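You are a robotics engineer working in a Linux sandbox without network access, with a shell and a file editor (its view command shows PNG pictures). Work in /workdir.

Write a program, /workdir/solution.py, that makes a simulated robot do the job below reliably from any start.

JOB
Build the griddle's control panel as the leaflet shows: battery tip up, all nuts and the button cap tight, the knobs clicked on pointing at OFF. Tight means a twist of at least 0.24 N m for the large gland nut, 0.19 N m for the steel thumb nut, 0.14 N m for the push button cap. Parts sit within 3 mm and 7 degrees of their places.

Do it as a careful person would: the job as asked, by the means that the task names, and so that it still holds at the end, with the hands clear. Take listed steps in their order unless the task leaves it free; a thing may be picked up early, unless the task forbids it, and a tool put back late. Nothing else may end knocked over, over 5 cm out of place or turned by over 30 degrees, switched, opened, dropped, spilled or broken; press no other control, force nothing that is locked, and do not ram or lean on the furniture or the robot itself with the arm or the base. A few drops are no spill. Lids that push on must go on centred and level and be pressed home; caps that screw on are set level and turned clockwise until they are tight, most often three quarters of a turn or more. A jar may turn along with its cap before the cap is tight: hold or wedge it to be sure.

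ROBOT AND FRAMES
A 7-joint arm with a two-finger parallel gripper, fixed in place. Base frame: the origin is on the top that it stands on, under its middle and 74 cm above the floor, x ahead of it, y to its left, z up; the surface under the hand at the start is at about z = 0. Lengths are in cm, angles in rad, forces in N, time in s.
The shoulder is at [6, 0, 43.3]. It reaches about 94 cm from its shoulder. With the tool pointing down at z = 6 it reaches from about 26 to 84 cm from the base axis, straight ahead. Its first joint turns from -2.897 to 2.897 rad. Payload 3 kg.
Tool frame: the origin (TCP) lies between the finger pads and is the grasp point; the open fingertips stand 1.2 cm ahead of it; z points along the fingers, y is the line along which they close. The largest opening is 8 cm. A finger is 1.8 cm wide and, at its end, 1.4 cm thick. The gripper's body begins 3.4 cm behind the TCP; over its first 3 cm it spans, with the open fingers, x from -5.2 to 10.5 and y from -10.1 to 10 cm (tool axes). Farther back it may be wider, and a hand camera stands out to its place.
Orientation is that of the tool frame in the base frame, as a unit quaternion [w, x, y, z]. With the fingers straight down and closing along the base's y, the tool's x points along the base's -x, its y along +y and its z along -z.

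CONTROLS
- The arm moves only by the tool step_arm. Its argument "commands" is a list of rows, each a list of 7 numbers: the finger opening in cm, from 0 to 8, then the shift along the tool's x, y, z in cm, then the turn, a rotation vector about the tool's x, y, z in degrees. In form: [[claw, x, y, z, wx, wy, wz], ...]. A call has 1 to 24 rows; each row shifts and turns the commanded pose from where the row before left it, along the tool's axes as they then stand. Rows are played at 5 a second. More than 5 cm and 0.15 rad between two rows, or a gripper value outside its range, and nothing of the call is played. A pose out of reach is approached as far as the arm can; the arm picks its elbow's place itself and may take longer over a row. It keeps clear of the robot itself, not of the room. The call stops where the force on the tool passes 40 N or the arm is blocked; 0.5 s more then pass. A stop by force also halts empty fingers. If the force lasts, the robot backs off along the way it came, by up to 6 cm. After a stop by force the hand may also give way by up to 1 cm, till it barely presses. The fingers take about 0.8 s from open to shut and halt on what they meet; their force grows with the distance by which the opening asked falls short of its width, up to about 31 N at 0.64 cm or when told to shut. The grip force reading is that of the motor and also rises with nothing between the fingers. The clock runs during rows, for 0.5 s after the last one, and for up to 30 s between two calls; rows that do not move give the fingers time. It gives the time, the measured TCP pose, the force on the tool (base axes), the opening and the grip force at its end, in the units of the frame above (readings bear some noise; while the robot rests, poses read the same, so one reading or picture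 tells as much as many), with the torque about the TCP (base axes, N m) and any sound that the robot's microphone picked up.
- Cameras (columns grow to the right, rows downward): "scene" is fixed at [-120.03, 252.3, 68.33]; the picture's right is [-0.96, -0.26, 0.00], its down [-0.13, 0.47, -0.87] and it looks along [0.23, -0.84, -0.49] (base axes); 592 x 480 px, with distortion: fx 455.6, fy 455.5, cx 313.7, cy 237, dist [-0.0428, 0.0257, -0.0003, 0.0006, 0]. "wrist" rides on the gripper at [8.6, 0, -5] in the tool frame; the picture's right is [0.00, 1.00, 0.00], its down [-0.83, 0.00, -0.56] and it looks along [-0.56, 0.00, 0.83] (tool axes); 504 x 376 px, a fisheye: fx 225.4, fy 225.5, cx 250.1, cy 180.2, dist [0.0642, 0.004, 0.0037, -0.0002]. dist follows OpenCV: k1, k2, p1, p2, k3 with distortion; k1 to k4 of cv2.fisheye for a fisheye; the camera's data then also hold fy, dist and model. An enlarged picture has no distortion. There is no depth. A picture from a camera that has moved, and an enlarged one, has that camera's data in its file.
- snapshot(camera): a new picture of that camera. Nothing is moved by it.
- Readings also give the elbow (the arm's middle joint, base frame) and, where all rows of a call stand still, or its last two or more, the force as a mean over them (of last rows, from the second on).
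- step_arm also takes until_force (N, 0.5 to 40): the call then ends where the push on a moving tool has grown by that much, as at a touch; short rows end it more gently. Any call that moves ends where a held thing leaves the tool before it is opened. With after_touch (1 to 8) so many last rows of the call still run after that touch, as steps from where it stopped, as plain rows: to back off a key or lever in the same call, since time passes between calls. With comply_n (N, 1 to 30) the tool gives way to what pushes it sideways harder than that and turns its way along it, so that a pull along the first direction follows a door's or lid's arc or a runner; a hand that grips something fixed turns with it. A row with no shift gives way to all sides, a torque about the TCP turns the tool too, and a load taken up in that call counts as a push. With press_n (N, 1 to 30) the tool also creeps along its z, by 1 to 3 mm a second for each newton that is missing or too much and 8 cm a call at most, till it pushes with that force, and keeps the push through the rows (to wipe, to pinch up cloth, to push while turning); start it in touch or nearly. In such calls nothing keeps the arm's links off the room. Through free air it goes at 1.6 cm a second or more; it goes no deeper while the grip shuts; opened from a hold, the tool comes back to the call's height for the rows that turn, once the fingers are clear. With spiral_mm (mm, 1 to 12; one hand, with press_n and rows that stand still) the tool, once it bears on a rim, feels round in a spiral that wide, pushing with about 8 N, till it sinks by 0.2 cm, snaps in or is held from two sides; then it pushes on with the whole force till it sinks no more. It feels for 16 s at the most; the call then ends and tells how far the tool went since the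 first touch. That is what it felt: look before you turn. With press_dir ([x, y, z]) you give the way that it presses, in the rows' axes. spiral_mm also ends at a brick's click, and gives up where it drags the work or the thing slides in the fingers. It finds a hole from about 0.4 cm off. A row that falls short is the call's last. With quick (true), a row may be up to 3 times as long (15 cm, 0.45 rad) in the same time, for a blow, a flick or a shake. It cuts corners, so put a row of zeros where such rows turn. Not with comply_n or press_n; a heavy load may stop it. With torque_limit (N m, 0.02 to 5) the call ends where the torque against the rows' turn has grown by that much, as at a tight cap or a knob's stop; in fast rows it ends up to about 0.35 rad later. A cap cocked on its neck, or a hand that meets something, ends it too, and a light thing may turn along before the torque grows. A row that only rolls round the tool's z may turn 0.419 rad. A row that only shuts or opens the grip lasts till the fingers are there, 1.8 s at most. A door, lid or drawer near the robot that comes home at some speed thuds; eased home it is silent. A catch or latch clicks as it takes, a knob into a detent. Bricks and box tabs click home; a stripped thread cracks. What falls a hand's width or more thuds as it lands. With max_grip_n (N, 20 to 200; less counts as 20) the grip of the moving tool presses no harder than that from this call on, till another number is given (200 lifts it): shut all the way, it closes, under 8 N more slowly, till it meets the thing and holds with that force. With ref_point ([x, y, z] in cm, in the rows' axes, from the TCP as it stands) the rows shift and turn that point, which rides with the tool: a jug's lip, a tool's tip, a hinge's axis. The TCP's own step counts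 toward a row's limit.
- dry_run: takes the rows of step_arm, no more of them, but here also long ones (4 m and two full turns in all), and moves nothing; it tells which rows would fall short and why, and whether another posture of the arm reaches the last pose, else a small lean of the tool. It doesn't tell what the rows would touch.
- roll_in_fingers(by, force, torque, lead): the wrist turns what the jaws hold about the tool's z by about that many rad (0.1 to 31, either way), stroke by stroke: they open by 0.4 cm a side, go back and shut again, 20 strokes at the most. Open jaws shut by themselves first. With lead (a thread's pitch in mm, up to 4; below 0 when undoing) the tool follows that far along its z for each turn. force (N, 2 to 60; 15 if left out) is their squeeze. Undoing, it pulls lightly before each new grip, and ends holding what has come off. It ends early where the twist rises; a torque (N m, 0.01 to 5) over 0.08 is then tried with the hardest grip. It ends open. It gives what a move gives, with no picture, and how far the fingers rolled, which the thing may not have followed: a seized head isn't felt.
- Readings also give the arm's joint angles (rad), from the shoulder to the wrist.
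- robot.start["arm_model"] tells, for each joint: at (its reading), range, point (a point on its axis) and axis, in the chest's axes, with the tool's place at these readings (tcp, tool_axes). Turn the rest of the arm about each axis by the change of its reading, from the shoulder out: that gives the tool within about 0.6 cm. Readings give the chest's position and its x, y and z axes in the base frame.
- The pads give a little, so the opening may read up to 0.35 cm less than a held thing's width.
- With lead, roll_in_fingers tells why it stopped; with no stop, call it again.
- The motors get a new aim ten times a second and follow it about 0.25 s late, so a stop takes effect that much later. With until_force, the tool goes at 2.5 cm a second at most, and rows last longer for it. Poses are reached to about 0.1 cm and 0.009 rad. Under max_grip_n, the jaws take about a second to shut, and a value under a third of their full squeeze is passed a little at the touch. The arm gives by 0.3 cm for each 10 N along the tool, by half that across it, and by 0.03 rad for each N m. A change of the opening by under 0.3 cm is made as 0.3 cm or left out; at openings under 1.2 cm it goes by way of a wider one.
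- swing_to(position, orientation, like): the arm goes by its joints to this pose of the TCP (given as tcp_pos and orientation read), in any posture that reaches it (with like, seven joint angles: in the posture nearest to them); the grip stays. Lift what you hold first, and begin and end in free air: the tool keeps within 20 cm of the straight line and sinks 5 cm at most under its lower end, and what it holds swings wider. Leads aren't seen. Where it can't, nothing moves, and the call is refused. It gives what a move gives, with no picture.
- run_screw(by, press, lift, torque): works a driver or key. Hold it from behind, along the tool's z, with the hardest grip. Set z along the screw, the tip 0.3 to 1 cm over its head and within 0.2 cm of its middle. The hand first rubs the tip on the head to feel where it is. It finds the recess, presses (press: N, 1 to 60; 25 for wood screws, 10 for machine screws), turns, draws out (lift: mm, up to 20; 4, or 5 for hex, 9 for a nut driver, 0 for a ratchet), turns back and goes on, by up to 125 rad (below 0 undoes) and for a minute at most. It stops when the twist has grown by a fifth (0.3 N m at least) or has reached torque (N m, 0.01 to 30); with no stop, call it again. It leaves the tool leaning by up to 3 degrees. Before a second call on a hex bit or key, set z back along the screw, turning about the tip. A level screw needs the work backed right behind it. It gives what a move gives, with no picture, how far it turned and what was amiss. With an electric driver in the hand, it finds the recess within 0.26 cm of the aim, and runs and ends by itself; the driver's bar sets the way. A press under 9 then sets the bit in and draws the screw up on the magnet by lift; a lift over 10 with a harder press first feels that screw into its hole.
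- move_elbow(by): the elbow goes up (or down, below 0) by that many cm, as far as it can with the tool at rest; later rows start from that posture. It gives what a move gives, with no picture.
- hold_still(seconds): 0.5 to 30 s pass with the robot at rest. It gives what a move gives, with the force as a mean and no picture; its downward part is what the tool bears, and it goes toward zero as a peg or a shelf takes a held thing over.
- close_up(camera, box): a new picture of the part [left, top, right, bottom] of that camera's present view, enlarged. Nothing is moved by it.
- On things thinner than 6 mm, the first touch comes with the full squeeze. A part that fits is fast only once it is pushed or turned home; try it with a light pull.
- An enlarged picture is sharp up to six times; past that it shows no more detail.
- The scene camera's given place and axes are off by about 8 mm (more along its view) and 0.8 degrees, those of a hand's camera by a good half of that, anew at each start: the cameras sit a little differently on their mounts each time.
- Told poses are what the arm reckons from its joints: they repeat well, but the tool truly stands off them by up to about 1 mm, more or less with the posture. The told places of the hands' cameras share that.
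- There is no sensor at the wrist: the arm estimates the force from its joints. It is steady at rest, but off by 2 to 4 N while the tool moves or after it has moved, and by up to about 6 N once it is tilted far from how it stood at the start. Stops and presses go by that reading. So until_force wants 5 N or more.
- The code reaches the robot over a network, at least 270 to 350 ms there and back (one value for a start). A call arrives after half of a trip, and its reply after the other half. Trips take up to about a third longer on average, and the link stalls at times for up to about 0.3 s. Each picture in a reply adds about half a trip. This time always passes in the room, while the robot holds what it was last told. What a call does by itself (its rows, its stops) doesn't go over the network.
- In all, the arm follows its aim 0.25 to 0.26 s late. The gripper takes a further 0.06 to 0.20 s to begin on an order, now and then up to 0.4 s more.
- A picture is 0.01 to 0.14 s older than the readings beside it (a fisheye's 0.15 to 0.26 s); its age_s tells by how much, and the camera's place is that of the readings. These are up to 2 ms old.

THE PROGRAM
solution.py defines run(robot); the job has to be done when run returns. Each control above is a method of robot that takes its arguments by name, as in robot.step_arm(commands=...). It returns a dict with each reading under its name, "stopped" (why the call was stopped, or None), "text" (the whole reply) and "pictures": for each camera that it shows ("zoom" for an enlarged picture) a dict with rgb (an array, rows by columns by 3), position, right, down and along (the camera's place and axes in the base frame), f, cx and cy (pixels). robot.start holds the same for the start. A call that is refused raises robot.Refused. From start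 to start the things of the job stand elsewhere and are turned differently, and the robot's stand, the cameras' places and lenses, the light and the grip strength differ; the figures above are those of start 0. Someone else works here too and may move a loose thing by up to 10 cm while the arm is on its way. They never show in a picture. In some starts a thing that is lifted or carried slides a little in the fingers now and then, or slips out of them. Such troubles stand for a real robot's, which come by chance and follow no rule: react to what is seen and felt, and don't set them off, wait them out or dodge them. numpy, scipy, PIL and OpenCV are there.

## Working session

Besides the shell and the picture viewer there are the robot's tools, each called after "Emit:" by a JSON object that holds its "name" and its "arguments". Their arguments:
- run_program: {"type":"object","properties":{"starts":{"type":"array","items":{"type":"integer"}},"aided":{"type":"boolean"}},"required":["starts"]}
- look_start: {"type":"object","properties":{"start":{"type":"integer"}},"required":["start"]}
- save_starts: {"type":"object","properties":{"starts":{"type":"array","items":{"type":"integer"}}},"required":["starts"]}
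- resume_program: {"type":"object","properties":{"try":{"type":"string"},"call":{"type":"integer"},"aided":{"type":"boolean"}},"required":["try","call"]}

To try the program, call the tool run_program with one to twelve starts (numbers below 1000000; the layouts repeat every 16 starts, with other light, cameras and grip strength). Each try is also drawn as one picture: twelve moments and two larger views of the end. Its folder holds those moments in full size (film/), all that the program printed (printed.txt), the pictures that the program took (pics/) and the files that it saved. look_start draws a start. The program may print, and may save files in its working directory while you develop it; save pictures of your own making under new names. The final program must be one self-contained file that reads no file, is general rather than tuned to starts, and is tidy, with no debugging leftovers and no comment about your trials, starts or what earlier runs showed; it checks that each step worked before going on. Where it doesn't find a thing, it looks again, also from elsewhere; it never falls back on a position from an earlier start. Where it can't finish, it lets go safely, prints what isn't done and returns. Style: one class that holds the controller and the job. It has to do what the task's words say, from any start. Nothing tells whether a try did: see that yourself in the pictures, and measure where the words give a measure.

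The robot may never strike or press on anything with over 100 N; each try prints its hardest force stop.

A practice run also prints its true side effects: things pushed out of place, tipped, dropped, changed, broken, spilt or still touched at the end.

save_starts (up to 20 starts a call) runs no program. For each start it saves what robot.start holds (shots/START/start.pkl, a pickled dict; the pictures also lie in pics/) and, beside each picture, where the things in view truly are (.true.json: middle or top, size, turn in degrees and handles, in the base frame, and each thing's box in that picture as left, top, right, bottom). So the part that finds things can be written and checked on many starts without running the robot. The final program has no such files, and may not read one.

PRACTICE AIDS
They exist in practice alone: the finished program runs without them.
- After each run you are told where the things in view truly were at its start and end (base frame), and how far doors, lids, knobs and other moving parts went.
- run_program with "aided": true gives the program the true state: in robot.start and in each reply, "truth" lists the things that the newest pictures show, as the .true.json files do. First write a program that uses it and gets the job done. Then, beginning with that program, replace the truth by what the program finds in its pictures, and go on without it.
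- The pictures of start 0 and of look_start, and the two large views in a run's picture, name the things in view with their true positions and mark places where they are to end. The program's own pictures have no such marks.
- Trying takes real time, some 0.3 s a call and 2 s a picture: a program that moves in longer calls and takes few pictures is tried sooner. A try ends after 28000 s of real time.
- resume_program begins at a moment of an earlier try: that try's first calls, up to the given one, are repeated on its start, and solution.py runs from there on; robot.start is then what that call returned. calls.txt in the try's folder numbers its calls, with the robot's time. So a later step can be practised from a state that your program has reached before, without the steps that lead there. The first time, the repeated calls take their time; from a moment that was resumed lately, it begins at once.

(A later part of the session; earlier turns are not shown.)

```bash
cd /workdir; cat src/e_world.py src/f_look.py
```

```text
    # ------------------------------------------------------------------ what stands where

    def leaflet_solids(self, margin):
        """The leaflet on its stand, and the wall behind it."""
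        if self.leaflet is None:
            return []
        pos, rot, _ = self.leaflet
        board = Solid(pos + rot @ (0.0, 7.95, 13.5), np.add((21.0, 0.3, 15.5), margin), 0.0,
                      rot @ turned_by((-0.54, 0.0, 0.0)))
        return [board, block(self.leaflet, (-21 - margin, 8, 0), (21 + margin, 40, 14)),
                block(self.leaflet, (-21 - margin, 15, 0), (21 + margin, 40, 26.5)), self.wall]

    def on_panel(self, x, z=0.0):
        return self.panel.pos + self.panel.rot @ (x, 0.0, z)

    def panel_solids(self, but_at=None):
        """The manifold with what is fitted to it, but for the round things at one place."""
        solids = [block(self.panel, (-15.8, -5.5, 0), (15.8, 5.9, 1.2)),
                  block(self.panel, (-4.0, 3.4, 0), (16.4, 5.3, 3.3))]
        solids += [block(self.panel, (x - 0.6, -3.5, 0), (x + 0.6, 3.5, 3.1)) for x in VALVES]
        rounds = [(IGNITER, 0.0, 1.2, 7.6)] + [(x, 0.0, 1.35, 4.6) for x in VALVES]
        rounds += [(x, 0.0, *size) for x in POSTS for size in ((0.8, 6.4), (0.3, 8.0))]
        for step in self.done:
            if step.part is FASCIA_PART:
                solids.append(block(self.panel, (-15.2, -2.85, step.seat), (15.2, 2.85, step.seat + 1.4)))
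            else:
                rounds.append((step.x, step.seat, step.part.radius, step.part.height))
        return solids + [cylinder(self.on_panel(x, z), radius, height)
                         for x, z, radius, height in rounds if x != but_at]

    def part_solid(self, thing):
        if thing.part is FASCIA_PART:
            return block(thing, (-15.15, -2.8, 0), (15.15, 2.8, 1.4))
        return cylinder(thing.pos, thing.part.radius, thing.part.height, thing.rot)

    def obstacles(self, but=None, but_at=None):
        solids = [TABLE, *STAND, *self.leaflet_solids(0.3), *self.panel_solids(but_at)]
        for tray in self.trays:
            solids.append(block(tray, (-10.9, -13.4, 0), (10.9, 13.4, 0.4)))
            for s in (1, -1):
                solids.append(block(tray, (10.75 * s - 0.15, -13.4, 0), (10.75 * s + 0.15, 13.4, 1.4)))
                solids.append(block(tray, (-10.9, 13.25 * s - 0.15, 0), (10.9, 13.25 * s + 0.15, 1.4)))
        solids += [cylinder(tray.pos + tray.rot @ (x, 8.5, 0.0), 1.2, 1.6)
                   for tray in self.trays[:1] for x in (-6.0, 0.0, 6.0)]
        return solids + [self.part_solid(thing) for thing in self.loose if thing is not but]

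    def load_points(self):
        """Points round the held part, in tool axes."""
        if self.held is None:
            return np.zeros((1, 3))
        solid = self.part_solid(self.held)
        half = np.add(solid.half, (solid.radius, solid.radius, 0.0))
        return solid.centre + box_points(-half, half, 1.5) @ solid.axes.T

    def hand_room(self, pos, rot, width, solids):
        """The clearance of the hand at poses; its body, which is known less well, counts as larger."""
        fingers = np.vstack([box_points(*box, 0.45) for box in self.hand_boxes(width)[:4]])
        body = self.hand_points(width, 1.0)
        return np.minimum(self.clearance(pos, rot, fingers, solids),
                          self.clearance(pos, rot, body[body[:, 2] < -3.3], solids) - 0.1)

    def screens(self):
        """The large things that may hide a part."""
        return [*STAND, *self.leaflet_solids(0.0), *self.panel_solids()]

    @staticmethod
    def is_hidden(eye, points, solids, margin=0.4):
        """Whether something stands between an eye and a point, or each of many."""
        lines = np.linspace(eye + 0 * points, points + 1.5 * unit(eye - points), 40)
        return np.any([distance_to(solid, lines).min(0) < margin for solid in solids], axis=0)

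    @staticmethod
    def stands(thing):
        return thing.rot[2, 2] > 0.985

    def lose_track(self, place):
        """Notes that the held part is somewhere near a place now, and may lie in any way."""
        self.slips.append(place)
        self.tumbled.append(self.held.part)
        self.held = None

    def fitted(self, part):
        return [step for step in self.done if step.part is part]

    def station(self, x):
        """The shape of what stands on the manifold at x, in a frame of its own."""
        turned = placed(TUBE if x == IGNITER else VALVE if x in VALVES else POST, 0.0)
        for step in self.done:
            if step.x == x and step.part is not FASCIA_PART:
                turned += placed(step.part.shape, 0.0, 0.0, step.seat)
        return Shape(turned, (), FASCIA_TOP - 0.02 if self.fitted(FASCIA_PART) else -np.inf)

    def assembly(self):
        """The shape of the manifold with all that is fitted to it."""
        turned = sum((placed(self.station(x), x) for x in (IGNITER, *VALVES, *POSTS)), ())
        if self.fitted(FASCIA_PART):
            return Shape(turned, lifted(FASCIA.edges, FASCIA_TOP - 1.4), FASCIA_TOP - 0.02)
        return Shape(turned, MANIFOLD.edges)

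    # ------------------------------------------------------------------ looking

    def snapshot(self):
        return self.view_from(self.robot.snapshot(camera="wrist")["pictures"]["wrist"])

    def zoom(self, point, half):
        """An enlarged picture of what lies within half of a point."""
        view = self.view_at(self.pos, self.rot)
        sides = point + half * np.vstack([-view.axes.T[:2], view.axes.T[:2]])
        left, top, right, bottom = self.project(view, sides)
        size = np.array(view.rgb.shape[1::-1])
        low = np.clip((left[0], top[1]), 0, size - 40)
        high = np.clip((right[0] + 1, bottom[1] + 1), low + 40, size)
        reply = self.robot.close_up(camera="wrist", box=[int(v) for v in (*low, *high)])
        return self.view_from(reply["pictures"]["zoom"])

    def go_look(self, point, distance, aside=(0.0, 0.0, 0.0)):
        """Brings the camera over a point, or to one side of that; tells whether it got there."""
        options, screens = [], self.screens()
        for yaw in heading(point - SHOULDER) + np.arange(12) * np.pi / 6:
            for lean in (-0.4, -0.2, 0.0, 0.2):
                rot = tool_down(yaw, lean)
                ray = rot @ (-np.sin(0.4), 0.0, np.cos(0.4))
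                eye = point - distance * ray + aside
                pos = eye - self.view_at(np.zeros(3), rot).pos
                if self.air_room(pos, rot) > 1.0:
                    options.append((2 * abs(lean + 0.4) + 3 * self.is_hidden(eye, point, screens),
                                    [(pos, rot)]))
        return self.go_to_best(options) is not None

    def look_round(self, turn=0.0):
        """Pictures of the whole table from high up."""
        if self.panel is None:
            self.move(self.pos * FLAT + 45.0 * UP)
        views, bearings = [], np.array([0.95, 0.15, -0.65, -1.45]) + turn
        for bearing in bearings[::1 if self.pos[1] > 0 else -1]:
            pos = SHOULDER * FLAT + rot_z(bearing) @ (40.0, 0.0, 46.0)
            if self.go_to_best([(0.0, [(pos, tool_down(bearing, -0.35))])]):
                views.append(self.snapshot())
        return views

    def hunt_beside(self, views, shape, x, y):
        """Finds a thing that lies roughly in line with the manifold, on one side of it."""
        yaws = heading(self.panel.rot[:, 0]) + np.radians(np.arange(-48, 49, 4))
        return self.hunt(views, shape, self.panel.pos + self.panel.rot @ (x, y, 0.0), 22, yaws)

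    def survey(self, views):
        """Finds the manifold, the leaflet, the trays and the fascia; tells whether all of them show."""
        yaws = np.radians(np.arange(0, 360, 4))
        self.panel = self.hunt(views, MANIFOLD, np.array([40.0, 0.0, 0.0]), 60, yaws)
        self.leaflet = self.hunt_beside(views, LEAFLET, 0.0, 22.0)
        self.wall = block(self.panel, (-200, 40, -50), (200, 90, 200))
        self.trays = [self.hunt_beside(views, TRAY, x, 5.0) for x in (-30.0, 30.0)]
        fascia = self.hunt_beside(views, FASCIA, 0.0, 15.0)
        self.loose = [Loose(FASCIA_PART, fascia.pos, fascia.rot)]
        return self.panel.score > 0.38 and min(s.score for s in (self.leaflet, fascia, *self.trays)) > 0.5

    def check_panel(self):
        """Looks at the manifold from above and follows it if it has been moved."""
        middle = self.on_panel(0.0, 4.0)
        if not self.go_look(middle, 30.0):
            return False
        view = self.zoom(middle, 19.0)
        seen = self.locate(view, self.assembly(), *self.panel[:2], (2.5, 2.5, 0), (2, 2, 0, 0, 0, 0.1))
        if seen.score < 0.4:
            yaws = heading(self.panel.rot[:, 0]) + np.radians(np.arange(-60, 61, 3))
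            seen = self.hunt([view, self.snapshot()], self.assembly(), self.panel.pos, 15, yaws)
        if seen.score > 0.33:
            self.panel = seen
        return seen.score > 0.33

    def sight_valve(self, valve):
        """The ray from the camera to the mouth of a valve, in the camera's axes; None if unseen."""
        view, best = self.zoom(valve + 4.0 * UP, 4.5), Sighting(valve, LEVEL, 0.0)
        for depth in (0.0, 0.5, -0.5, 1.0, -1.0, 1.5, -1.5):
            if best.score < 0.62:
                seen = self.locate(view, VALVE, valve + depth * unit(valve - view.pos), LEVEL,
                                   (2.0, 2.0, 0), (0.5, 0.5, 0.5, 0, 0, 0))
                best = max(best, seen, key=lambda sighting: sighting.score)
        return (best.pos + VALVE_TOP * UP - view.pos) @ view.axes if best.score > 0.45 else None

    def calibrate(self):
        """Finds the errors of the camera's mount and the joints' zeros, from looks at a valve."""
        spreads = np.repeat((0.45, 0.008, 0.005), (3, 3, 5))
        guess, looks, miss = np.r_[np.zeros(11), self.on_panel(VALVES[0])[:2]], [], np.inf
        bearing = heading(self.panel.pos - SHOULDER)

        def misses(guess):
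            self.mount_error, self.joint_error = guess[:6], np.r_[0.0, guess[6:11], 0.0]
            found = [guess[:11] / spreads]
            for readings, ray in looks:
                view = self.view_at(*self.corrected(*readings)[1:])
                due = (np.r_[guess[11:], VALVE_TOP] - view.pos) @ view.axes
                found += [np.cross(unit(ray), due) / 0.03, [(due - ray) @ unit(ray) / 0.1]]
            return np.concatenate(found)

        for k in range(16):
            valve = np.r_[guess[11:], 0.0]
            rot = tool_down(bearing + 0.4 * k, (-0.45, 0.0, 0.35)[k % 3])
            pos = valve + 4.0 * UP + rot @ (0, (0, 4, 0, 0, -4)[k % 5], -(9, 9, 20, 14)[k % 4])
            if self.air_room(pos, rot) < 0.5 or not self.go_to_best([(0.0, [(pos, rot)])]):
                continue
            ray = self.sight_valve(valve)
            if ray is not None:
                looks.append((self.readings, ray))
                guess = least_squares(misses, guess, loss="soft_l1", x_scale="jac").x
                miss = np.median(np.abs(misses(guess)[11:]))
                self.note(self.reply)
        return len(looks) >= 6 and miss < 1.0

    def shows(self, view, tint, points):
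        """Whether a picture has a tint at most of the points along the last but one axis."""
        if "tints" not in view.fields:
            red, green, blue = np.moveaxis(cv2.GaussianBlur(view.log, (0, 0), 0.7) - self.cardboard, 2, 0)
            view.fields["tints"] = np.dstack([green - np.median(green), red - green, blue - green])
        values = self.sample(view.fields["tints"], self.project(view, points))
        value = np.median(values[..., tint.channel], axis=-1)
        return (tint.low < value) & (value < tint.high)

    def has_tints(self, view, part, places):
        """At which places the picture has the colours of an upright part."""
        near_side = rot_z(heading(view.pos - places.mean(0)) + np.linspace(-1, 1, 5))
        return np.all([self.shows(view, tint, places[:, None] + near_side @ (tint.radius, 0.0, tint.height))
                       for tint in part.tints], axis=0)

    def spot(self, view, part, middle, reach):
        """The places round a point where a picture shows an upright part."""
        eye = view.pos
        offsets = grid((3.0, 3.0, 0), 1.7 * np.linalg.norm(eye - middle) / view.focal[0])
        marks, places = [np.zeros(1)], [np.zeros((1, 3))]
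        for cell in middle * FLAT + 0.3 * UP + grid((reach + 2.9, reach + 2.9, 0), 6.0):
            likely = offsets[self.in_sight(view, cell + offsets) & self.has_tints(view, part, cell + offsets)]
            if len(likely):
                marks.append(self.scores([view], part.shape, cell, LEVEL, likely, 1.0, masked=False))
                places.append(cell + likely)
        marks, places, found = np.concatenate(marks), np.vstack(places), []
        screens = self.screens()
        for _ in range(8):
            if marks.max() < 0.6 * part.least_score:
                break
            place = places[marks.argmax()]
            marks[np.linalg.norm(places - place, axis=1) < 1.3] = 0.0
            seen = self.locate(view, part.shape, self.on_floor(place), LEVEL, (0.4, 0.4, 0), STANDING)
            if (seen.score > part.least_score and self.has_tints(view, part, seen.pos[None])[0]
                    and not self.is_hidden(eye, seen.pos + part.height * UP, screens)):
                found.append(seen)
        return sorted(found, key=lambda sighting: -sighting.score)

    def missing(self, part):
        """How many of a part are neither fitted, held nor known to lie somewhere."""
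        known = [thing for thing in (*self.done, *self.loose, self.held) if thing and thing.part is part]
        return sum(step.part is part for step in STEPS) - len(known)

    def take_stock(self, view, middle, parts):
        """Brings the places of the loose parts up to date with a picture."""
        eye = view.pos
        for thing in list(self.loose):
            if (thing.part not in (FASCIA_PART, *self.tumbled)
                    and self.in_sight(view, thing.pos + grid((2, 2, 0), 2.0)).all()
                    and not self.is_hidden(eye, thing.pos + thing.part.height * UP, self.screens())):
                self.forget(thing)
                seen = self.locate(view, thing.part.shape, thing.pos, thing.rot, (0.4, 0.4, 0), STANDING)
                if seen.score > thing.part.least_score:
                    self.loose.append(self.as_loose(view, thing.part, seen))
        for part in parts:
            wanted = self.missing(part) > 0 and part not in self.tumbled
            for seen in self.spot(view, part, middle, 20.0) if wanted else ():
                if self.missing(part) > 0 and all(
                        distance_to(self.part_solid(thing), seen.pos + 0.5 * UP) > part.radius - 0.5
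                        for thing in self.loose):
                    self.loose.append(self.as_loose(view, part, seen))

    def as_loose(self, view, part, seen):
        """A sighting as a loose part; a knob's orange pointer is to lie along its -x."""
        if part is not KNOB_PART:
            return Loose(part, seen.pos, seen.rot)
        ways = seen.rot @ rot_z(np.radians(np.arange(0, 360, 3)))
        mark = grid((0.55, 0.15, 0), 0.1) + (-0.9, 0.0, 2.78)
        pixels = self.project(view, seen.pos + np.einsum("nij,mj->nmi", ways, mark))
        orange = (self.sample(view.log, pixels) @ (1, 0, -1)).mean(1)
        return Loose(part, seen.pos, self.pointer_near(view, seen.pos, ways[orange.argmax()], 9))

    def pointer_near(self, view, pos, axes, degrees):
        """A knob's axes, turned by so many degrees at most to suit the edges of its pointer."""
        turns = np.arange(-degrees, degrees + 1)
        ways = axes @ rot_z(np.radians(turns))
        marks = np.array([self.score([view], POINTER, pos, way) for way in ways])
        return ways[np.argmax(marks - 0.006 * np.abs(turns))]

    def forget(self, thing):
        self.loose = [other for other in self.loose if other is not thing]

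    def check_leaflet(self, views):
        """Brings the leaflet's place up to date with pictures, if they show it well."""
        seen = self.fit(views, LEAFLET, *self.leaflet[:2], (1, 1, 0, 0, 0, 0.05))
        if seen.score > 0.65:
            self.leaflet = seen

    def check_tray(self, index, aside):
        """Looks at a tray from above and notes what lies in and round it."""
        tray = self.trays[index]
        if not self.go_look(tray.pos, 36.0, aside):
            return
        view = self.zoom(tray.pos, 19.0)
        seen = self.locate(view, TRAY, tray.pos, tray.rot, (2.0, 2.0, 0), (2, 2, 0, 0, 0, 0.1))
        if seen.score < 0.6:
            yaws = heading(tray.rot[:, 0]) + np.radians(np.arange(-45, 46, 3))
            seen = self.hunt([view, self.snapshot()], TRAY, tray.pos, 15, yaws)
        if seen.score > 0.5:
            self.trays[index] = tray = seen
            floor = tray.pos + 0.4 * UP + grid((9, 11, 0), 1.0) @ tray.rot.T
            self.cardboard = np.median(self.sample(view.log, self.project(view, floor)), axis=0)
        self.take_stock(view, tray.pos, TRAY_PARTS[index])

    def check_fascia(self):
        """Looks at the loose fascia from above and notes where it lies and which way round."""
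        for thing in [thing for thing in self.loose if thing.part is FASCIA_PART]:
            if not self.go_look(thing.pos, 32.0):
                return
            view = self.zoom(thing.pos, 20.0)
            yaws = heading(thing.rot[:, 0]) + np.radians(np.arange(0, 360, 3))
            seen = self.hunt([view], FASCIA, thing.pos, 12, yaws)
            ways = [seen.rot, seen.rot @ rot_z(np.pi)]
            word = np.array([IGNITER, -2.15, 1.4]) + grid((1.7, 0.35, 0), 0.1)
            redness = [np.mean(self.sample(view.log, self.project(view, seen.pos + word @ way.T)) @ (1, 0, -1))
                       for way in ways]
            seen = self.fit([view], FASCIA, seen.pos, ways[np.argmax(redness)], (1, 1, 0, 0, 0, 0.05))
            if seen.score > FASCIA_PART.least_score:
                self.forget(thing)
                self.loose.append(Loose(FASCIA_PART, seen.pos, seen.rot))
            self.check_leaflet([self.snapshot()])
```

```bash
cd /workdir; cat src/f_search.py src/h_job.py src/z_run.py
```

```text
    # ------------------------------------------------------------------ looking for a fallen part

    @staticmethod
    def attitudes(part, step):
        """Axes for the ways in which a part may lie, with tilts a step apart."""
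        lever = part.height / 2 + 0.3 * part.radius
        return [rot_z(yaw) @ rot_y(tilt) for tilt in np.arange(0.0, 3.15, step)
                for yaw in np.linspace(0, 2 * np.pi, int(12 * lever * np.sin(tilt)) + 2)[1:]]

    @staticmethod
    def reduced(view, factor):
        rgb = cv2.resize(view.rgb, None, fx=1 / factor, fy=1 / factor, interpolation=cv2.INTER_AREA)
        return view._replace(rgb=rgb, log=np.log(rgb + 12.0), focal=view.focal / factor,
                             centre=(view.centre + 0.5) / factor - 0.5, fields={})

    def has_hues(self, view, part, places, axes):
        """At which places the picture has the colours of a part that lies with these axes."""
        ring = axes @ rot_z(np.arange(7) * 0.9)
        return np.all([self.shows(view, hue, places[:, None] + ring @ (hue.radius, 0.0, hue.height))
                       for hue in part.hues], axis=0)

    def merit(self, views, shape, seen):
        """How much of the pictures a sighting explains."""
        return (seen.score - 0.2) * sum(len(self.trace(view, shape, *seen[:2], 3.0)[0]) for view in views)

    def match(self, view, part, middle, offsets, step):
        """For each attitude of a part, (merit, sighting) with its middle at the best offset from a point."""
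        found = []
        for axes in self.attitudes(part, step):
            foot = middle - axes[:, 2] * part.height / 2
            likely = offsets[self.has_hues(view, part, foot + offsets, axes)]
            marks = self.scores([view], part.shape, foot, axes, likely, 1.0, 3.0, False) if len(likely) else [0.0]
            if max(marks) > 0.22:
                seen = Sighting(foot + likely[marks.argmax()], axes, marks.max())
                found.append((self.merit([view], part.shape, seen), seen))
        return sorted(found, key=lambda pair: -pair[0])

    def lie_of(self, views, part, middle):
        """How a part lies with its middle near a point, from two enlarged pictures; None if unseen."""
        pixel = np.linalg.norm(views[0].pos - middle) / views[0].focal[0]
        levels = [[self.reduced(view, max(size / pixel, 1.0)) for view in views] for size in (0.09, 0.045, 0.025)]
        offsets, found = grid(np.multiply(FLAT, 0.8 + 0.3 * part.height), 0.15), []
        for view in levels[0]:
            tried, depths = [], np.arange(-2.5, 2.5, 0.12)[:, None] * unit(view.pos - middle)
            for _, (pos, rot, _) in self.match(view, part, middle, offsets, np.pi / 8):
                if len(tried) == 7 or any(rot[:, 2] @ axis > 0.85 for axis in tried):
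                    continue
                tried.append(rot[:, 2])
                pos = pos + depths[self.scores(levels[0], part.shape, pos, rot, depths, 1.0, 3.0).argmax()]
                for pictures in levels:
                    pos, rot, score = self.fit(pictures, part.shape, pos, rot, (0.5, 0.5, 0.5, 0.2, 0.2, 0))
                if any(self.has_hues(picture, part, pos[None], rot)[0] for picture in levels[0]):
                    found.append(Sighting(pos, rot, score))
        return max(found, key=lambda seen: self.merit(levels[1], part.shape, seen), default=None)

    def examine(self, part, middle):
        """Looks closely at a point from two sides; notes the part if it is there, and tells whether it is."""
        views, screens = [], self.screens()
        sides = 8.0 * rot_z(heading(SHOULDER - middle) + np.array([0.0, 1.0, -1.0, 2.0, -2.0, 3.0]))[:, :, 0]
        for aside in (np.zeros(3), *sides):
            if (len(views) < 2 and not self.is_hidden(middle + 17.0 * UP + aside, middle, screens, 0.8)
                    and self.go_look(middle, 17.0, aside)):
                views.append(self.zoom(middle, 2.0 + 0.5 * max(part.height, 4.0)))
        seen = self.lie_of(views, part, middle) if views else None
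        if seen is None or seen.score < 0.45:
            return False
        pos, rot, _ = seen
        if part is BUSH_PART and rot[2, 2] < 0:
            pos, rot = pos + part.height * rot[:, 2], rot @ rot_y(np.pi)
        if self.stands(Loose(part, pos, rot)):
            pos, rot = pos + part.height / 2 * (rot[:, 2] - UP), LEVEL
            pos = self.on_floor(pos) if abs(pos[2] - self.on_floor(pos)[2]) < 0.3 else pos
        self.loose.append(self.as_loose(views[0], part, Sighting(pos, rot, seen.score)))
        return True

    def suspects(self, view, part, middle):
        """The points round a middle where a picture shows something like a part that is not known."""
        eye, size = view.pos, min(part.radius, part.height / 2)
        screens = [solid for solid in self.screens() + [self.part_solid(thing) for thing in self.loose]
                   if solid.centre[2] + solid.half[2] > 1.45]
        cells = list(middle + (0.7 + size) * UP + grid((18, 18, 0), 4.5))
        if self.fitted(FASCIA_PART):
            cells += [self.on_panel(x, FASCIA_TOP + size) for x in np.arange(-14, 15, 4)]
        busy = np.linalg.norm(self.edge_field(view.log, 1.0), axis=2)
        busy, found = cv2.GaussianBlur(busy, (0, 0), part.radius * view.focal[0] / eye[2])[..., None], []
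        for cell in cells:
            places = cell + grid((2.3, 2.3, 0), 1.7 * np.linalg.norm(eye - cell) / view.focal[0])
            x, y, _ = ((places - self.panel.pos) @ self.panel.rot).T
            places = places[(np.abs(x) < TABLE_ENDS) & (y > TABLE_FRONT) & self.in_sight(view, places)
                            & (self.sample(busy, self.project(view, places))[:, 0] > 0.04)]
            if len(places):
                places = places[~self.is_hidden(eye, places + 1.5 * unit(cell - eye), screens, 0.5 * size)]
            if len(places):
                found += self.match(view, part, cell, places - cell, np.pi / 4)[:1]
        middles = []
        for _, seen in sorted(found, key=lambda pair: -pair[0]):
            centre = seen.pos + seen.rot[:, 2] * part.height / 2
            if all(np.linalg.norm(centre - other) > 1.0 + part.height / 2 for other in middles):
                middles.append(centre)
        return middles

    def check_spot(self, place, part):
        """Looks at a place from above and notes a missing part that stands or lies round it."""
        place = place * FLAT
        if not self.go_look(place, 36.0):
            return
        view = self.zoom(place, 19.0)
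        self.take_stock(view, place, [part])
        for middle in self.suspects(view, part, place)[:3] if self.missing(part) > 0 else ():
            if self.examine(part, middle):
                return

    def find(self, part):
        """Looks for the loose parts of a kind, from other sides and all over the table if need be."""
        if part is FASCIA_PART:
            self.check_fascia()
        else:
            index = int(part in TRAY_PARTS[1])
            for aside in VIEWPOINTS:
                if aside is VIEWPOINTS[0] or any(self.missing(other) > 0 for other in TRAY_PARTS[index]
                                                 if other not in self.tumbled):
                    self.check_tray(index, aside)
            places = [self.panel.pos + self.panel.rot @ (x, y, 0.0)
                      for x, y in product((-44.0, -22.0, 0.0, 22.0, 44.0), (10.0, -14.0))]
            first = self.slips[-1:] + [self.trays[index].pos]
            for place in first + sorted(places, key=lambda other: np.linalg.norm(other - first[0])):
                if self.missing(part) > 0:
                    self.check_spot(place, part)
            self.slips = []
        known = [thing for thing in self.loose if thing.part is part]
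        if not known:
            raise Failure(f"no {part.name} was found")
        return sorted(known, key=lambda thing: np.linalg.norm(thing.pos - self.panel.pos))

    def inspect(self, step):
        """Looks for a part on its place, from other sides if need be."""
        seen = self.look_at_fitted(step)
        for aside in VIEWPOINTS[1:]:
            if seen is None:
                self.check_panel()
                self.go_look(self.on_panel(step.x, step.seat + 2.0), 16.0, aside)
                seen = self.look_at_fitted(step)
        return seen

    def finish(self, step):
        """Makes a part that has been let go on its place fast; tells whether it is home.

        A part that sits badly is taken up again.
        """
        part = step.part
        fast = self.snapped if part is KNOB_PART else not step.torque
        for attempt in range(5):
            seen = self.inspect(step)
            if seen is None:
                self.slips.append(self.on_panel(step.x))
                self.tumbled.append(part)
                return False
            high = seen.pos[2] - step.seat
            askew = abs(heading(seen.rot[:, 0] @ self.panel.rot)) if part in KEYED else 0.0
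            if fast and high < (0.5 if part is BUSH_PART else 0.25) and askew < 0.115:
                return True
            if step.torque:
                fast = self.tighten(step)
            elif part is KNOB_PART and (self.snapped or high < 0.6 and askew < 0.06 + 0.015 * attempt):
                fast = self.click(step, seen, 24.0 + 3.0 * attempt) or attempt > 1
            else:
                self.loose.append(seen)
                if self.take(seen, step):
                    return False
                self.loose = [thing for thing in self.loose if np.linalg.norm(thing.pos - seen.pos) > 1.5]
        raise Failure(f"the {part.name} does not go home")

    # ------------------------------------------------------------------ the job

    def prepare(self):
        """Finds the work, calibrates the camera on it and finds it again, more exactly."""
        for calibrated in (False, True):
            views = []
            for turn in (0.0, 0.4, -0.3):
                views += self.look_round(turn)
                if self.survey(views) and self.check_panel() and (calibrated or self.calibrate()):
                    break
            else:
                raise Failure("the manifold, the leaflet and the trays were not all found")

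    def try_step(self, step, attempt):
        """One go at a step, from wherever the last one ended; tells whether it is done."""
        if self.held is None:
            if step.part is FASCIA_PART:
                self.check_panel()
            known = self.find(step.part)
            if not self.take(known[attempt % len(known)], step):
                return False
        axes = self.line_up(step)
        if axes is None:
            self.put_down()
        if axes is None or not self.insert(step, axes):
            return False
        if step.torque:
            self.start_thread(step)
        self.let_go()
        return self.finish(step)

    def do_step(self, step):
        for attempt in range(12):
            self.variety, self.margin = 0.6 * min(attempt, 4), 0.3 if attempt % 3 == 2 else 0.05
            try:
                if self.try_step(step, attempt):
                    return
            except Slip:
                self.rise()
                self.set_claw(self.opening_for(step.part))
                if np.linalg.norm((self.pos - self.on_panel(step.x))[:2]) < 4.0 and self.finish(step):
                    return
        raise Failure(f"the {step.part.name} could not be fitted")

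    def stand_clear(self):
        """Sets down what the hand still holds and takes the hand away from the work."""
        try:
            self.rise()
            if self.held is not None and not self.put_down():
                self.lower(self.pos * FLAT, step=0.4)
                self.let_go()
        except Slip:
            self.rise()
        self.claw = 8.0
        if self.panel is None or not self.check_panel():
            self.move(self.pos + 5.0 * UP)

    def build(self):
        try:
            self.prepare()
            for step in STEPS:
                self.do_step(step)
                self.done.append(step)
        except (Failure, Slip, self.robot.Refused) as trouble:
            print(f"Stopped: {trouble}.")
        self.stand_clear()
        left = [step.part.name for step in STEPS[len(self.done):]]
        print("Not done: " + ", ".join(left) + "." if left else "The control panel is built.")


def run(robot):
    PanelBuilder(robot).build()
```

```bash
cd /workdir; cat src/g_hand.py
```

```text
    # ------------------------------------------------------------------ taking a part

    def lower(self, pos, rot=None, step=0.3, force=7.0):
        """Moves slowly to a pose; tells whether it got there without a touch."""
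        return self.move(pos, rot, step, until_force=force)

    def rise(self):
        """Goes straight up till the hand and its load are over the panel and the loose parts."""
        for _ in range(4):
            heights = np.arange(0.0, 20.0, 0.5)
            rooms = self.air_rooms(self.pos + heights[:, None] * UP, self.rot)[:2].min(0)
            need = heights[np.argmax(rooms > 0.5)]
            if need == 0.0 or self.move(self.pos + need * UP, step=2.5):
                return

    @staticmethod
    def opening_for(part):
        return 2 * part.radius + 1.0

    def approach(self, pos, rot):
        """The poses that lead from free air to just over a pose, and down; empty fingers go in along themselves."""
        over, way = pos + 1.7 * UP, -rot[:, 2] if self.held is None else UP
        back = over + way * max(CLUTTER_TOP + 2.4 - over[2], 2.0) / way[2]
        while back[2] < 25.0 and self.air_room(back, rot) < 0.5:
            back = back + way
        return [(back, rot), (over, rot), (pos, rot)]

    def clear_approaches(self, ends, width, solids):
        """Those of (cost, position, axes) that the hand can get to, as (cost, poses)."""
        pos, rots = (np.array([end[k] for end in ends]) for k in (1, 2))
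        for (cost, *end), room in zip(ends, self.hand_room(pos, rots, width, solids)):
            if room > self.margin:
                poses = self.approach(*end)
                path = np.linspace(poses[1][0], poses[0][0], 5)
                room = min(room, self.hand_room(path, end[1], width, solids).min())
                if self.held is not None:
                    room = min(room, self.clearance(path, end[1], self.load_points(), solids).min())
            if room > self.margin:
                yield cost + 4.0 * max(0.6 - room, 0.0), poses

    @staticmethod
    def upright_holds(thing):
        """Tool poses round a standing part, as (cost, position, axes), in groups from the plainest on."""
        part = thing.part
        turns = np.arange(0, 2 * np.pi, np.pi / (1 if part is FASCIA_PART else 8 if part is KNOB_PART else 12))
        for leans, shifts in FASCIA_GRASPS if part is FASCIA_PART else GRASPS:
            ends = []
            for (rank, grip), lean, shift, turn in product(enumerate(part.grips), leans, shifts, turns):
                yaw = heading(thing.rot[:, 0]) + turn
                rot = tool_down(yaw, lean)
                pos = thing.pos + rot_z(yaw) @ (shift, 0, 0) - 0.6 * rot[:, 2] * FLAT
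                pos = pos + (grip - 1.2 + 1.2 * np.cos(lean) + 0.9 * abs(np.sin(lean))) * UP
                on_corners = abs(np.sin(4 * turn)) if part is KNOB_PART else 0.0
                ends.append((0.7 * rank + 0.3 * abs(shift) + 1.5 * on_corners, pos, rot))
            yield ends

    def fallen_holds(self, thing, solids):
        """Tool poses across a fallen part, costing the more the less upright they can set it down."""
        part, axis, ends = thing.part, thing.rot[:, 2], []
        turns = np.arange(0, 2 * np.pi, np.pi / (1 if abs(axis[2]) < 0.96 else 8))
        shifts = (0.0, -1.3, 1.0) if part in SLENDER else (0.0,)
        for turn, lean, shift in product(turns, np.arange(-0.9, 0.61, 0.15), shifts):
            rot, heights = tool_down(heading(axis) + turn, lean), np.arange(0.0, 1.15, 0.1)
            places = thing.pos + (part.waist + shift) * axis + heights[:, None] * UP
            free = np.flatnonzero(self.hand_room(places, rot, self.opening_for(part), solids) > 0.12)
            if len(free):
                cost = self.best_release(self.in_hand(thing, places[free[0]], rot))[0]
                ends.append((6.0 * cost + heights[free[0]] + 0.5 * abs(shift), places[free[0]], rot))
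        return [ends] if ends else []

    def grasps(self, thing, step):
        """Ways to take a part, as (cost, poses), in groups from the plainest to the most awkward."""
        part, solids = thing.part, self.obstacles(but=thing)
        screens = [solid for solid in solids if solid.centre[2] + solid.half[2] > 3.0]
        for ends in self.upright_holds(thing) if self.stands(thing) else self.fallen_holds(thing, solids):
            ways = []
            for cost, poses in self.clear_approaches(ends, self.opening_for(part), solids):
                eye = self.view_at(*poses[0]).pos
                cost += 3.0 * self.is_hidden(eye, thing.pos + part.height * thing.rot[:, 2], screens)
                if part in KEYED and self.stands(thing):
                    cost += self.placing_cost(step, self.in_hand(thing, *poses[-1]))
                if np.isfinite(cost):
                    ways.append((cost, poses))
            yield ways

    @staticmethod
    def in_hand(thing, pos, rot):
        """A thing's pose in the axes of a tool pose."""
        return Loose(thing.part, (thing.pos - pos) @ rot, rot.T @ thing.rot)

    def look_closely(self, thing):
        """Finds a loose part exactly; gives None if it is not there any more."""
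        part = thing.part
        if part is FASCIA_PART:
            view = self.zoom(thing.pos + 1.4 * UP, 10.0)
            seen = self.locate(view, FASCIA, thing.pos, thing.rot, (0.8, 0.8, 0), (1, 1, 0, 0, 0, 0.03))
        else:
            view = self.zoom(thing.pos + part.height / 2 * thing.rot[:, 2], max(3.5, 0.6 * part.height))
            reach, slack = ((0.8, 0.8, 0), STANDING) if self.stands(thing) else ((0.1,) * 3, (0.1,) * 3 + (0,) * 3)
            seen = self.locate(view, part.shape, thing.pos, thing.rot, reach, slack)
        self.forget(thing)
        if seen.score < (0.6 * part.least_score if self.stands(thing) else 0.2):
            self.slips.append(thing.pos)
            return None
        self.loose.append(self.as_loose(view, part, seen) if self.stands(thing) else thing)
        return self.loose[-1]

    def take(self, thing, step):
        """Picks a part up; tells whether the hand holds it."""
        part = thing.part
        poses = next(filter(None, map(self.go_to_best, self.grasps(thing, step))), None)
        if poses is None:
            if part is FASCIA_PART:
                self.slide_fascia(thing)
            return False
        seen = self.look_closely(thing)
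        if seen is None or np.linalg.norm(seen.pos - thing.pos) > 0.4:
            return False
        back, over, pos = (pos + seen.pos - thing.pos for pos, _ in poses)
        rot = (seen.rot @ thing.rot.T if part is FASCIA_PART else LEVEL) @ poses[0][1]
        self.claw = self.opening_for(part)
        reached = self.lower(over, rot, 0.5) and self.lower(pos, rot)
        if reached:
            self.set_claw(0.0)
        if reached and self.grips(part):
            self.forget(seen)
            self.held = self.in_hand(seen, self.pos, self.rot)
            back = back + (part.grips[-1] - 1.5) * UP
        elif reached:
            self.set_claw(self.opening_for(part))
        self.play(self.rows([(over, rot)] * int(self.pos[2] < over[2]) + [(back, rot)], 2.0))
        self.rise()
        return self.held is not None

    def grips(self, part):
        return -0.6 < self.width - 2 * part.radius < 0.3

    def slide_fascia(self, thing):
        """Draws the fascia, with the fingertips in its valve holes, to where the hand has room."""
        solids = self.obstacles(but=thing)
        shifts = grid((1.5, 5.0, 0), 0.25) * (2, 1, 0) @ thing.rot.T
        plate = box_points((-15.15, -2.8, 0.8), (15.15, 2.8, 1.4), 0.7)
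        free = np.min([self.clearance(thing.pos + share * shifts, thing.rot, plate, solids[1:])
                       for share in (0.5, 1.0)], axis=0)
        grasp, width = tool_down(heading(thing.rot[:, 0])), self.opening_for(FASCIA_PART)
        room = np.max([self.hand_room(thing.pos + shifts + x * thing.rot[:, 0] + 1.8 * UP,
                                      grasp @ rot_z(turn), width, solids[1:])
                       for turn, x in product((0.0, np.pi), (-3.0, 0.0, 3.0))], axis=0)
        shift = shifts[np.argmax(np.minimum(room, 1.0) + 3.0 * np.minimum(free, 0.6)
                                 - 0.02 * np.linalg.norm(shifts, axis=1))]
        holes, width, ends = thing.pos + np.mean(VALVES) * thing.rot[:, 0], np.ptp(VALVES) - 1.4, []
        for turn, lean in product((-np.pi / 2, np.pi / 2), (-0.4, 0.4, -0.25, 0.25)):
            rot = grasp @ rot_z(turn) @ rot_y(-lean)
            pos = holes - 0.5 * rot[:, 2] * FLAT + 2.3 * UP
            if self.hand_room(pos + shift, rot, width, solids) > 0.3:
                ends.append((4.0 * (rot[:, 2] @ shift > 0) - 5.0 * abs(lean), pos, rot))
        poses = ends and self.go_to_best(
            [(cost, poses + [(poses[-1][0] + shift, poses[-1][1])])
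             for cost, poses in self.clear_approaches(ends, width, solids)])
        seen = poses and self.look_closely(thing)
        if seen and np.linalg.norm(seen.pos - thing.pos) < 0.6:
            over, pos = (pos + seen.pos - thing.pos for pos, _ in poses[1:3])
            rot, self.claw = seen.rot @ thing.rot.T @ poses[0][1], width
            if self.lower(over, rot, 0.5):
                self.lower(pos - 0.5 * UP, rot, 0.1, 6.0)
                self.move(self.pos + 0.15 * UP)
                self.lower(self.pos + shift, force=12.0)
            self.move(self.pos + 2.0 * UP)
            self.rise()

    def best_release(self, held):
        """How a held part is best let go over a flat floor to end upright: cost, foot height and axes."""
        part, tilts = held.part, np.arange(-45, 46) * 0.06
        axes = turned_by(tilts[:, None] * held.rot[1])
        rots = axes @ held.rot.T
        touching = np.maximum(-part.height * np.cos(tilts), 0.0) + part.radius * np.abs(np.sin(tilts))
        hand = (self.hand_points(self.opening_for(part), 3.0) - held.pos) @ rots[:, 2].T
        drop = np.maximum(0.15 - hand.min(0) - touching, 0.0)
        if part in SLENDER:
            cost = np.where(tilts == 0, 0.0, 1.0 + np.abs(np.abs(tilts) - np.pi / 2)) + 5.0 * drop
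        else:
            cost = np.abs(tilts) + 0.4 * drop + 9.0 * (drop > 0.9)
        cost += 0.5 * np.maximum(rots[:, 2, 2] + 0.55, 0.0) + 9.0 * (rots[:, 2, 2] > -0.2)
        return cost.min(), (touching + drop)[cost.argmin()], axes[cost.argmin()]

    def free_spots(self, part, solids):
        """Places on the table and in the trays for a part, as (cost, place), the roomiest first."""
        spots = [self.on_panel(0.0) + (grid((9, 3, 0), 1.5) + (0, 12, 0)) @ self.panel.rot.T]
        for tray in self.trays:
            spots.append(tray.pos + (grid((6, 9, 0), 3.0) + 0.4 * UP) @ tray.rot.T)
            spots.append(tray.pos + (grid((8, 0, 0), 4.0) + (0, -21, 0)) @ tray.rot.T)
        spots, found = np.vstack(spots), []
        body = (self.load_points() - self.held.pos) @ self.held.rot * FLAT + 1.2 * UP
        turns = np.array([0.0, np.pi]) if part is FASCIA_PART else np.arange(0, 2 * np.pi, np.pi / 4)
        hands = np.array([self.panel.rot @ tool_down(turn, lean) for turn in turns for lean in (0.0, 0.4)])
        for spot in spots[self.clearance(spots, self.panel.rot, body, solids) > 0.7]:
            room = self.hand_room(spot + 2.2 * UP, hands, self.opening_for(part) + 1.0, solids)
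            stretch = abs(np.linalg.norm(spot[:2] - SHOULDER[:2]) - 45.0)
            found.append((6.0 * np.mean(room < 0.4) + 0.06 * stretch, spot))
        return sorted(found, key=lambda option: option[0])

    def put_down(self):
        """Sets the held part down on a free spot, as upright as the hand can; tells whether it did."""
        part, solids = self.held.part, self.obstacles()
        _, height, axes = self.best_release(self.held)
        ways = self.panel.rot @ rot_z(np.arange(0, 2 * np.pi, np.pi / (1 if part is FASCIA_PART else 6))) @ axes
        spots, poses = self.free_spots(part, solids), None
        while spots and not poses:
            ends = [(cost, *self.tool_for(spot + (height + 0.3) * UP - part.height / 2 * way[:, 2] * FLAT, way))
                    for cost, spot in spots[:8] for way in ways]
            poses = self.go_to_best(list(self.clear_approaches(ends, self.opening_for(part), solids)))
            spots = spots[8:]
        if not poses:
            return False
        (back, rot), (over, _), (pos, _) = poses
        self.lower(over, rot, 0.5)
        if not self.lower(pos - 0.5 * UP, rot, 0.1, 6.0):
            self.move(self.pos + 0.15 * UP)
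        if axes[2, 2] > 0.999 and part not in self.tumbled or part is FASCIA_PART:
            self.loose.append(Loose(part, self.on_floor(self.foot()), rot_z(heading((rot @ self.held.rot)[:, 0]))))
            self.held = None
        else:
            self.lose_track(self.foot())
        self.set_claw(self.opening_for(part))
        self.play(self.rows([(over, rot), (back, rot)], 2.0))
        self.rise()
        return True

    # ------------------------------------------------------------------ bringing it to its place

    def foot(self):
        return self.pos + self.rot @ self.held.pos

    def tool_for(self, foot, axes, held=None):
        """The tool pose that puts a held part at a pose."""
        held = held or self.held
        rot = axes @ held.rot.T
        return foot - rot @ held.pos, rot

    def placings(self, step, held):
        """Ways to bring a held part to its place, as (cost, poses)."""
        part, place, solids = step.part, self.on_panel(step.x), self.obstacles(but_at=step.x)
        high = max(step.mouth + 2.5 + part.radius, self.panel_top + 1.2) * UP
        low = max(step.seat + 0.3, step.mouth - 3.0 if part is BATTERY_PART else 0.0) * UP
        width, options = self.opening_for(part), []
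        for turn in (0.0,) if part in KEYED else np.arange(0, 2 * np.pi, np.pi / 12):
            axes = self.panel.rot @ rot_z(turn)
            poses = [self.tool_for(place + z, axes, held) for z in (high, low)]
            room = self.hand_room(*poses[1], width, solids)
            if room < 0.1:
                continue
            cost = 4.0 * max(0.6 - room, 0.0)
            if part is FASCIA_PART:
                for side in (8.5, -8.5):
                    aside = self.tool_for(place + high + side * axes[:, 1], axes, held)
                    if self.air_room(*aside) > 0.5:
                        options.append((cost, [aside] + poses))
                continue
            cost += 3.0 * self.is_hidden(self.view_at(*poses[0]).pos, place + step.mouth * UP, solids)
            options.append((cost, poses))
            for count in (2, 4) if step.torque else ():
                turned = [self.tool_for(place + step.seat * UP, axes @ rot_z(-0.4 * (k + 1)), held)
                          for k in range(count)]
                if min(self.hand_room(*pose, width, solids) for pose in turned) > 0.3:
                    options.append((cost - 0.3 * count, poses + turned, 0.4 * count))
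        return options

    def placing_cost(self, step, held):
        return min([cost + self.posture_for(*way)[0] for cost, *way in self.placings(step, held)],
                   default=np.inf)

    def look_at_held(self):
        """Finds exactly how the part sits in the fingers, also if it has slid or tipped in them."""
        part = self.held.part
        foot, axes = self.foot(), self.rot @ self.held.rot
        if part is FASCIA_PART:
            ahead = np.sign(axes[:, 0] @ self.rot[:, 0]) * axes[:, 0]
            views = [self.zoom(foot + x * ahead + 1.4 * UP, 3.5) for x in (7.0, -12.0)]
            slack = (0.2, 0.1, 0.2, 0.01, 0.03, 0.02)
        else:
            half = max(2.3 + 0.3 * part.radius, 0.6 * part.height)
            views = [self.zoom(foot + axes[:, 2] * part.height / 2, half)]
            slack = (0.1, 0.1, 0.3, 0.02, 0.02, 0)
        best = None
        for tips, reach in (((0.0,), (0.3, 0.2, 0.4)), (np.arange(-4, 5) * 0.08, (0.8, 0.4, 1.2))):
            for tip in tips:
                turn = turned_by(tip * self.rot[:, 1])
                seen = self.locate(views[0], part.shape, self.pos + turn @ (foot - self.pos), turn @ axes,
                                   reach, slack)
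                seen = self.fit(views, part.shape, *seen[:2], slack)
                best = seen if best is None or seen.score > best.score + 0.02 else best
            if best.score > (0.42 if part is FASCIA_PART else 0.52):
                break
        if best.score < 0.33:
            return False
        rot = self.pointer_near(views[0], *best[:2], 15) if part is KNOB_PART else best.rot
        self.held = self.in_hand(Loose(part, best.pos, rot), self.pos, self.rot)
        return True

    def look_at_place(self, step):
        """Finds exactly where the held part has to go, and moves the panel's frame onto it."""
        x = step.x
        if step.part is FASCIA_PART:
            x = VALVES[1] if self.rot[:, 0] @ self.panel.rot[:, 0] > 0 else IGNITER
        view = self.zoom(self.on_panel(x, min(step.mouth, 8.0) - 1.0), 3.2)
        seen = self.locate(view, self.station(x), self.on_panel(x), LEVEL, (0.8, 0.8, 0), STANDING)
        if seen.score < 0.38:
            return False
        shift = seen.pos - self.on_panel(x)
        self.panel = self.panel._replace(pos=self.panel.pos + shift)
        return step.part not in KEYED or np.linalg.norm(shift) < 0.4

    def line_up(self, step):
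        """Brings the held part over its place; gives the axes that it is to have there, or None."""
        for _ in range(4):
            before = self.held
            upright = before.rot[2, 2] < -0.97 and self.grips(step.part)
            poses = upright and self.go_to_best(self.placings(step, before))
            if not poses or not self.look_at_held():
                return None
            if (np.linalg.norm(self.held.pos - before.pos) > 0.5
                    or np.linalg.norm(self.held.rot - before.rot) > 0.15):
                continue
            if self.look_at_place(step):
                return self.panel.rot if step.part in KEYED else rot_z(heading(poses[0][1] @ before.rot[:, 0]))
            self.variety += 1.0
            self.check_panel()
        return None

    # ------------------------------------------------------------------ fitting it

    def insert(self, step, axes):
        """Lowers the held part onto or into its place; tells whether it is caught there."""
        place, self.snapped = self.on_panel(step.x), False
        deepest = step.mouth - 3.0 if step.part is BATTERY_PART else step.seat - 0.3
        if step.part is FASCIA_PART:
            self.move(*self.tool_for(place + self.foot()[2] * UP, axes))
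        self.settle(*self.tool_for(place + (step.mouth + 0.5) * UP, axes))
        for attempt in range(3):
            if attempt:
                self.feel_round()
            if self.foot()[2] > step.caught:
                self.lower(self.pos + (deepest - self.foot()[2]) * UP, step=0.25)
            if self.foot()[2] < step.caught:
                return True
        self.rise()
        return False

    def feel_round(self):
        """Feels for the way in with a part that bears on a rim."""
        self.play([[self.claw, 0, 0, 0, 0, 0, 0]] * 4, press_n=8.0, spiral_mm=3.0,
                  press_dir=(-UP @ self.rot).tolist())

    def let_go(self):
        self.panel_top = max(self.panel_top, self.foot()[2] + self.held.part.height)
        part, self.held = self.held.part, None
        self.set_claw(self.opening_for(part))
        self.rise()

    def roll_rows(self, angle, lead=0.0, pace=0.33):
        """The rows that roll the tool about its own axis, following a thread's lead."""
        count = int(abs(angle) / pace) + 1
        row = (self.claw, 0, 0, lead * angle / (2 * np.pi * count), 0, 0, np.degrees(angle / count))
        return [[float(v) for v in row]] * count

    def start_thread(self, step):
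        """Turns the held part onto its thread as far as the hand can."""
        foot, axes = self.foot(), self.rot @ self.held.rot
        solids, poses = self.obstacles(but_at=step.x), []
        for angle in np.arange(0.14, min(3.2, self.limits[6, 1] - self.joints[6] - 0.15), 0.14):
            pose = self.tool_for(foot - (0.08 + PITCH * angle / (2 * np.pi)) * UP, rot_z(-angle) @ axes)
            if self.hand_room(*pose, self.opening_for(step.part), solids) < 0.25:
                break
            poses.append(pose)
        self.play(self.rows(poses, turn=0.145), torque_limit=0.3)

    def go_to_turn(self, step, longest=4.5):
        """Brings the open hand over a fitted part where it can roll farthest; gives that angle."""
        pos, pitch = self.on_panel(step.x, step.seat + step.part.grips[0]), np.pi / 36
        rots, solids = tool_down(-pitch * np.arange(72)), self.obstacles(but_at=step.x)
        free = np.min([self.hand_room(pos + z * UP, rots, self.opening_for(step.part), solids)
                       for z in (0.0, 2.0, 4.0)], axis=0) > 0.25
        options = []
        for first in np.flatnonzero(free & (~np.roll(free, 1) | (np.arange(72) % 6 == 0))):
            most = np.argmin(np.r_[np.roll(free, -first)[:int(longest / pitch) + 1], False]) - 1
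            for count in {most, 3 * most // 4, most // 2} - {0, 1, 2}:
                turns = np.linspace(0, count * pitch, count // 6 + 2)[1:]
                poses = self.approach(pos, rots[first]) + [(pos, rots[first] @ rot_z(t)) for t in turns]
                options.append((2.0 * longest / turns[-1], poses, turns[-1] + 0.2))
        poses = self.go_to_best(options)
        if poses is None:
            raise Failure(f"the hand has no room to turn the {step.part.name}")
        return heading((poses[0][1].T @ poses[-1][1])[:, 0]) % (2 * np.pi)

    def resists(self, step, angle):
        """Turns the gripped part on in small steps; tells whether it is tight.

        A tight part stays behind, so that its corners push the fingers apart.
        """
        widths, twists = [self.width], [0.0]
        for _ in range(int(min(angle, 1.2) / 0.09)):
            self.play(self.roll_rows(0.09))
            widths.append(self.width)
            twists.append(self.torque[2])
            if self.width - min(widths) > 0.06 and np.ptp(twists) > step.torque + 0.06:
                return True
            if len(widths) > 4 and np.ptp(widths) < 0.015:
                break
        return False

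    def tighten(self, step):
        """Screws a part down stroke by stroke; tells whether it got tight."""
        part, stroke = step.part, self.go_to_turn(step)
        seen = self.look_at_fitted(step)
        if seen is None:
            return False
        rot, turned, stiff, tight = tool_down(heading(-self.rot[:, 0])), 0.0, False, False
        expected = 65.0 * max(seen.pos[2] - step.seat, 0.0)
        self.claw = self.opening_for(part)
        if not self.lower(seen.pos + part.grips[0] * UP, rot, 0.5):
            self.rise()
            return False
        while not tight and turned < 1.2 * expected + 16.0:
            height = max(seen.pos[2] - PITCH * turned / (2 * np.pi), step.seat + 0.05) + part.grips[0]
            rows = self.rows([(seen.pos * FLAT + height * UP, rot)]) + [[0.0] * 7]
            self.claw = 0.0
            if stiff:
                self.play(rows)
                stiff, tight = False, self.grips(part) and self.resists(step, stroke)
            else:
                free = self.play(rows + self.roll_rows(stroke, PITCH), torque_limit=0.27)
                stiff = not free or turned + stroke > expected
            if not self.grips(part):
                turned = np.inf
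            got = (heading((rot.T @ self.rot)[:, 0]) + 0.5) % (2 * np.pi) - 0.5
            turned += max(got, 0.3)
            self.claw = self.opening_for(part)
            self.play([[self.claw, 0, 0, 0, 0, 0, 0]] + ([] if tight else self.roll_rows(-got, pace=0.41)))
        self.rise()
        return tight

    def click(self, step, seen, force):
        """Presses a knob home with the shut fingers; tells whether it clicked."""
        self.go_to_turn(step, 0.6)
        self.set_claw(0.0)
        touch = seen.pos + (step.part.height + FINGER_TIP) * UP
        self.settle(touch + 0.4 * UP, tool_down(heading(-self.rot[:, 0])))
        self.lower(touch - 1.25 * UP, step=0.07, force=force)
        self.move(touch + 3.0 * UP, step=2.0)
        self.set_claw(self.opening_for(step.part))
        return self.snapped

    def look_at_fitted(self, step):
        """How the camera shows a part that is on its place, however high; None if it does not."""
        place = self.on_panel(step.x, step.seat)
        if step.part is FASCIA_PART:
            view = self.zoom(place + 1.4 * UP, 10.0)
            seen = self.locate(view, FASCIA, place, self.panel.rot, (0.2, 0.2, 0.6),
                               (0.2, 0.2, 0.3, 0, 0.02, 0.01))
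        else:
            view = self.zoom(place + (step.part.height - 0.8) * UP, 3.5)
            station = self.station(step.x)
            shape = Shape(placed(step.part.shape, 0.0, 0.0, step.seat), (), station.floor, station.turned)
            seen = self.locate(view, shape, self.on_panel(step.x, 0.4), LEVEL, (0.0, 0.0, 0.9),
                               (0.1, 0.1, 0.3, 0, 0, 0))
            seen = seen._replace(pos=seen.pos + step.seat * UP)
        return self.as_loose(view, step.part, seen) if seen.score > 0.33 else None
```

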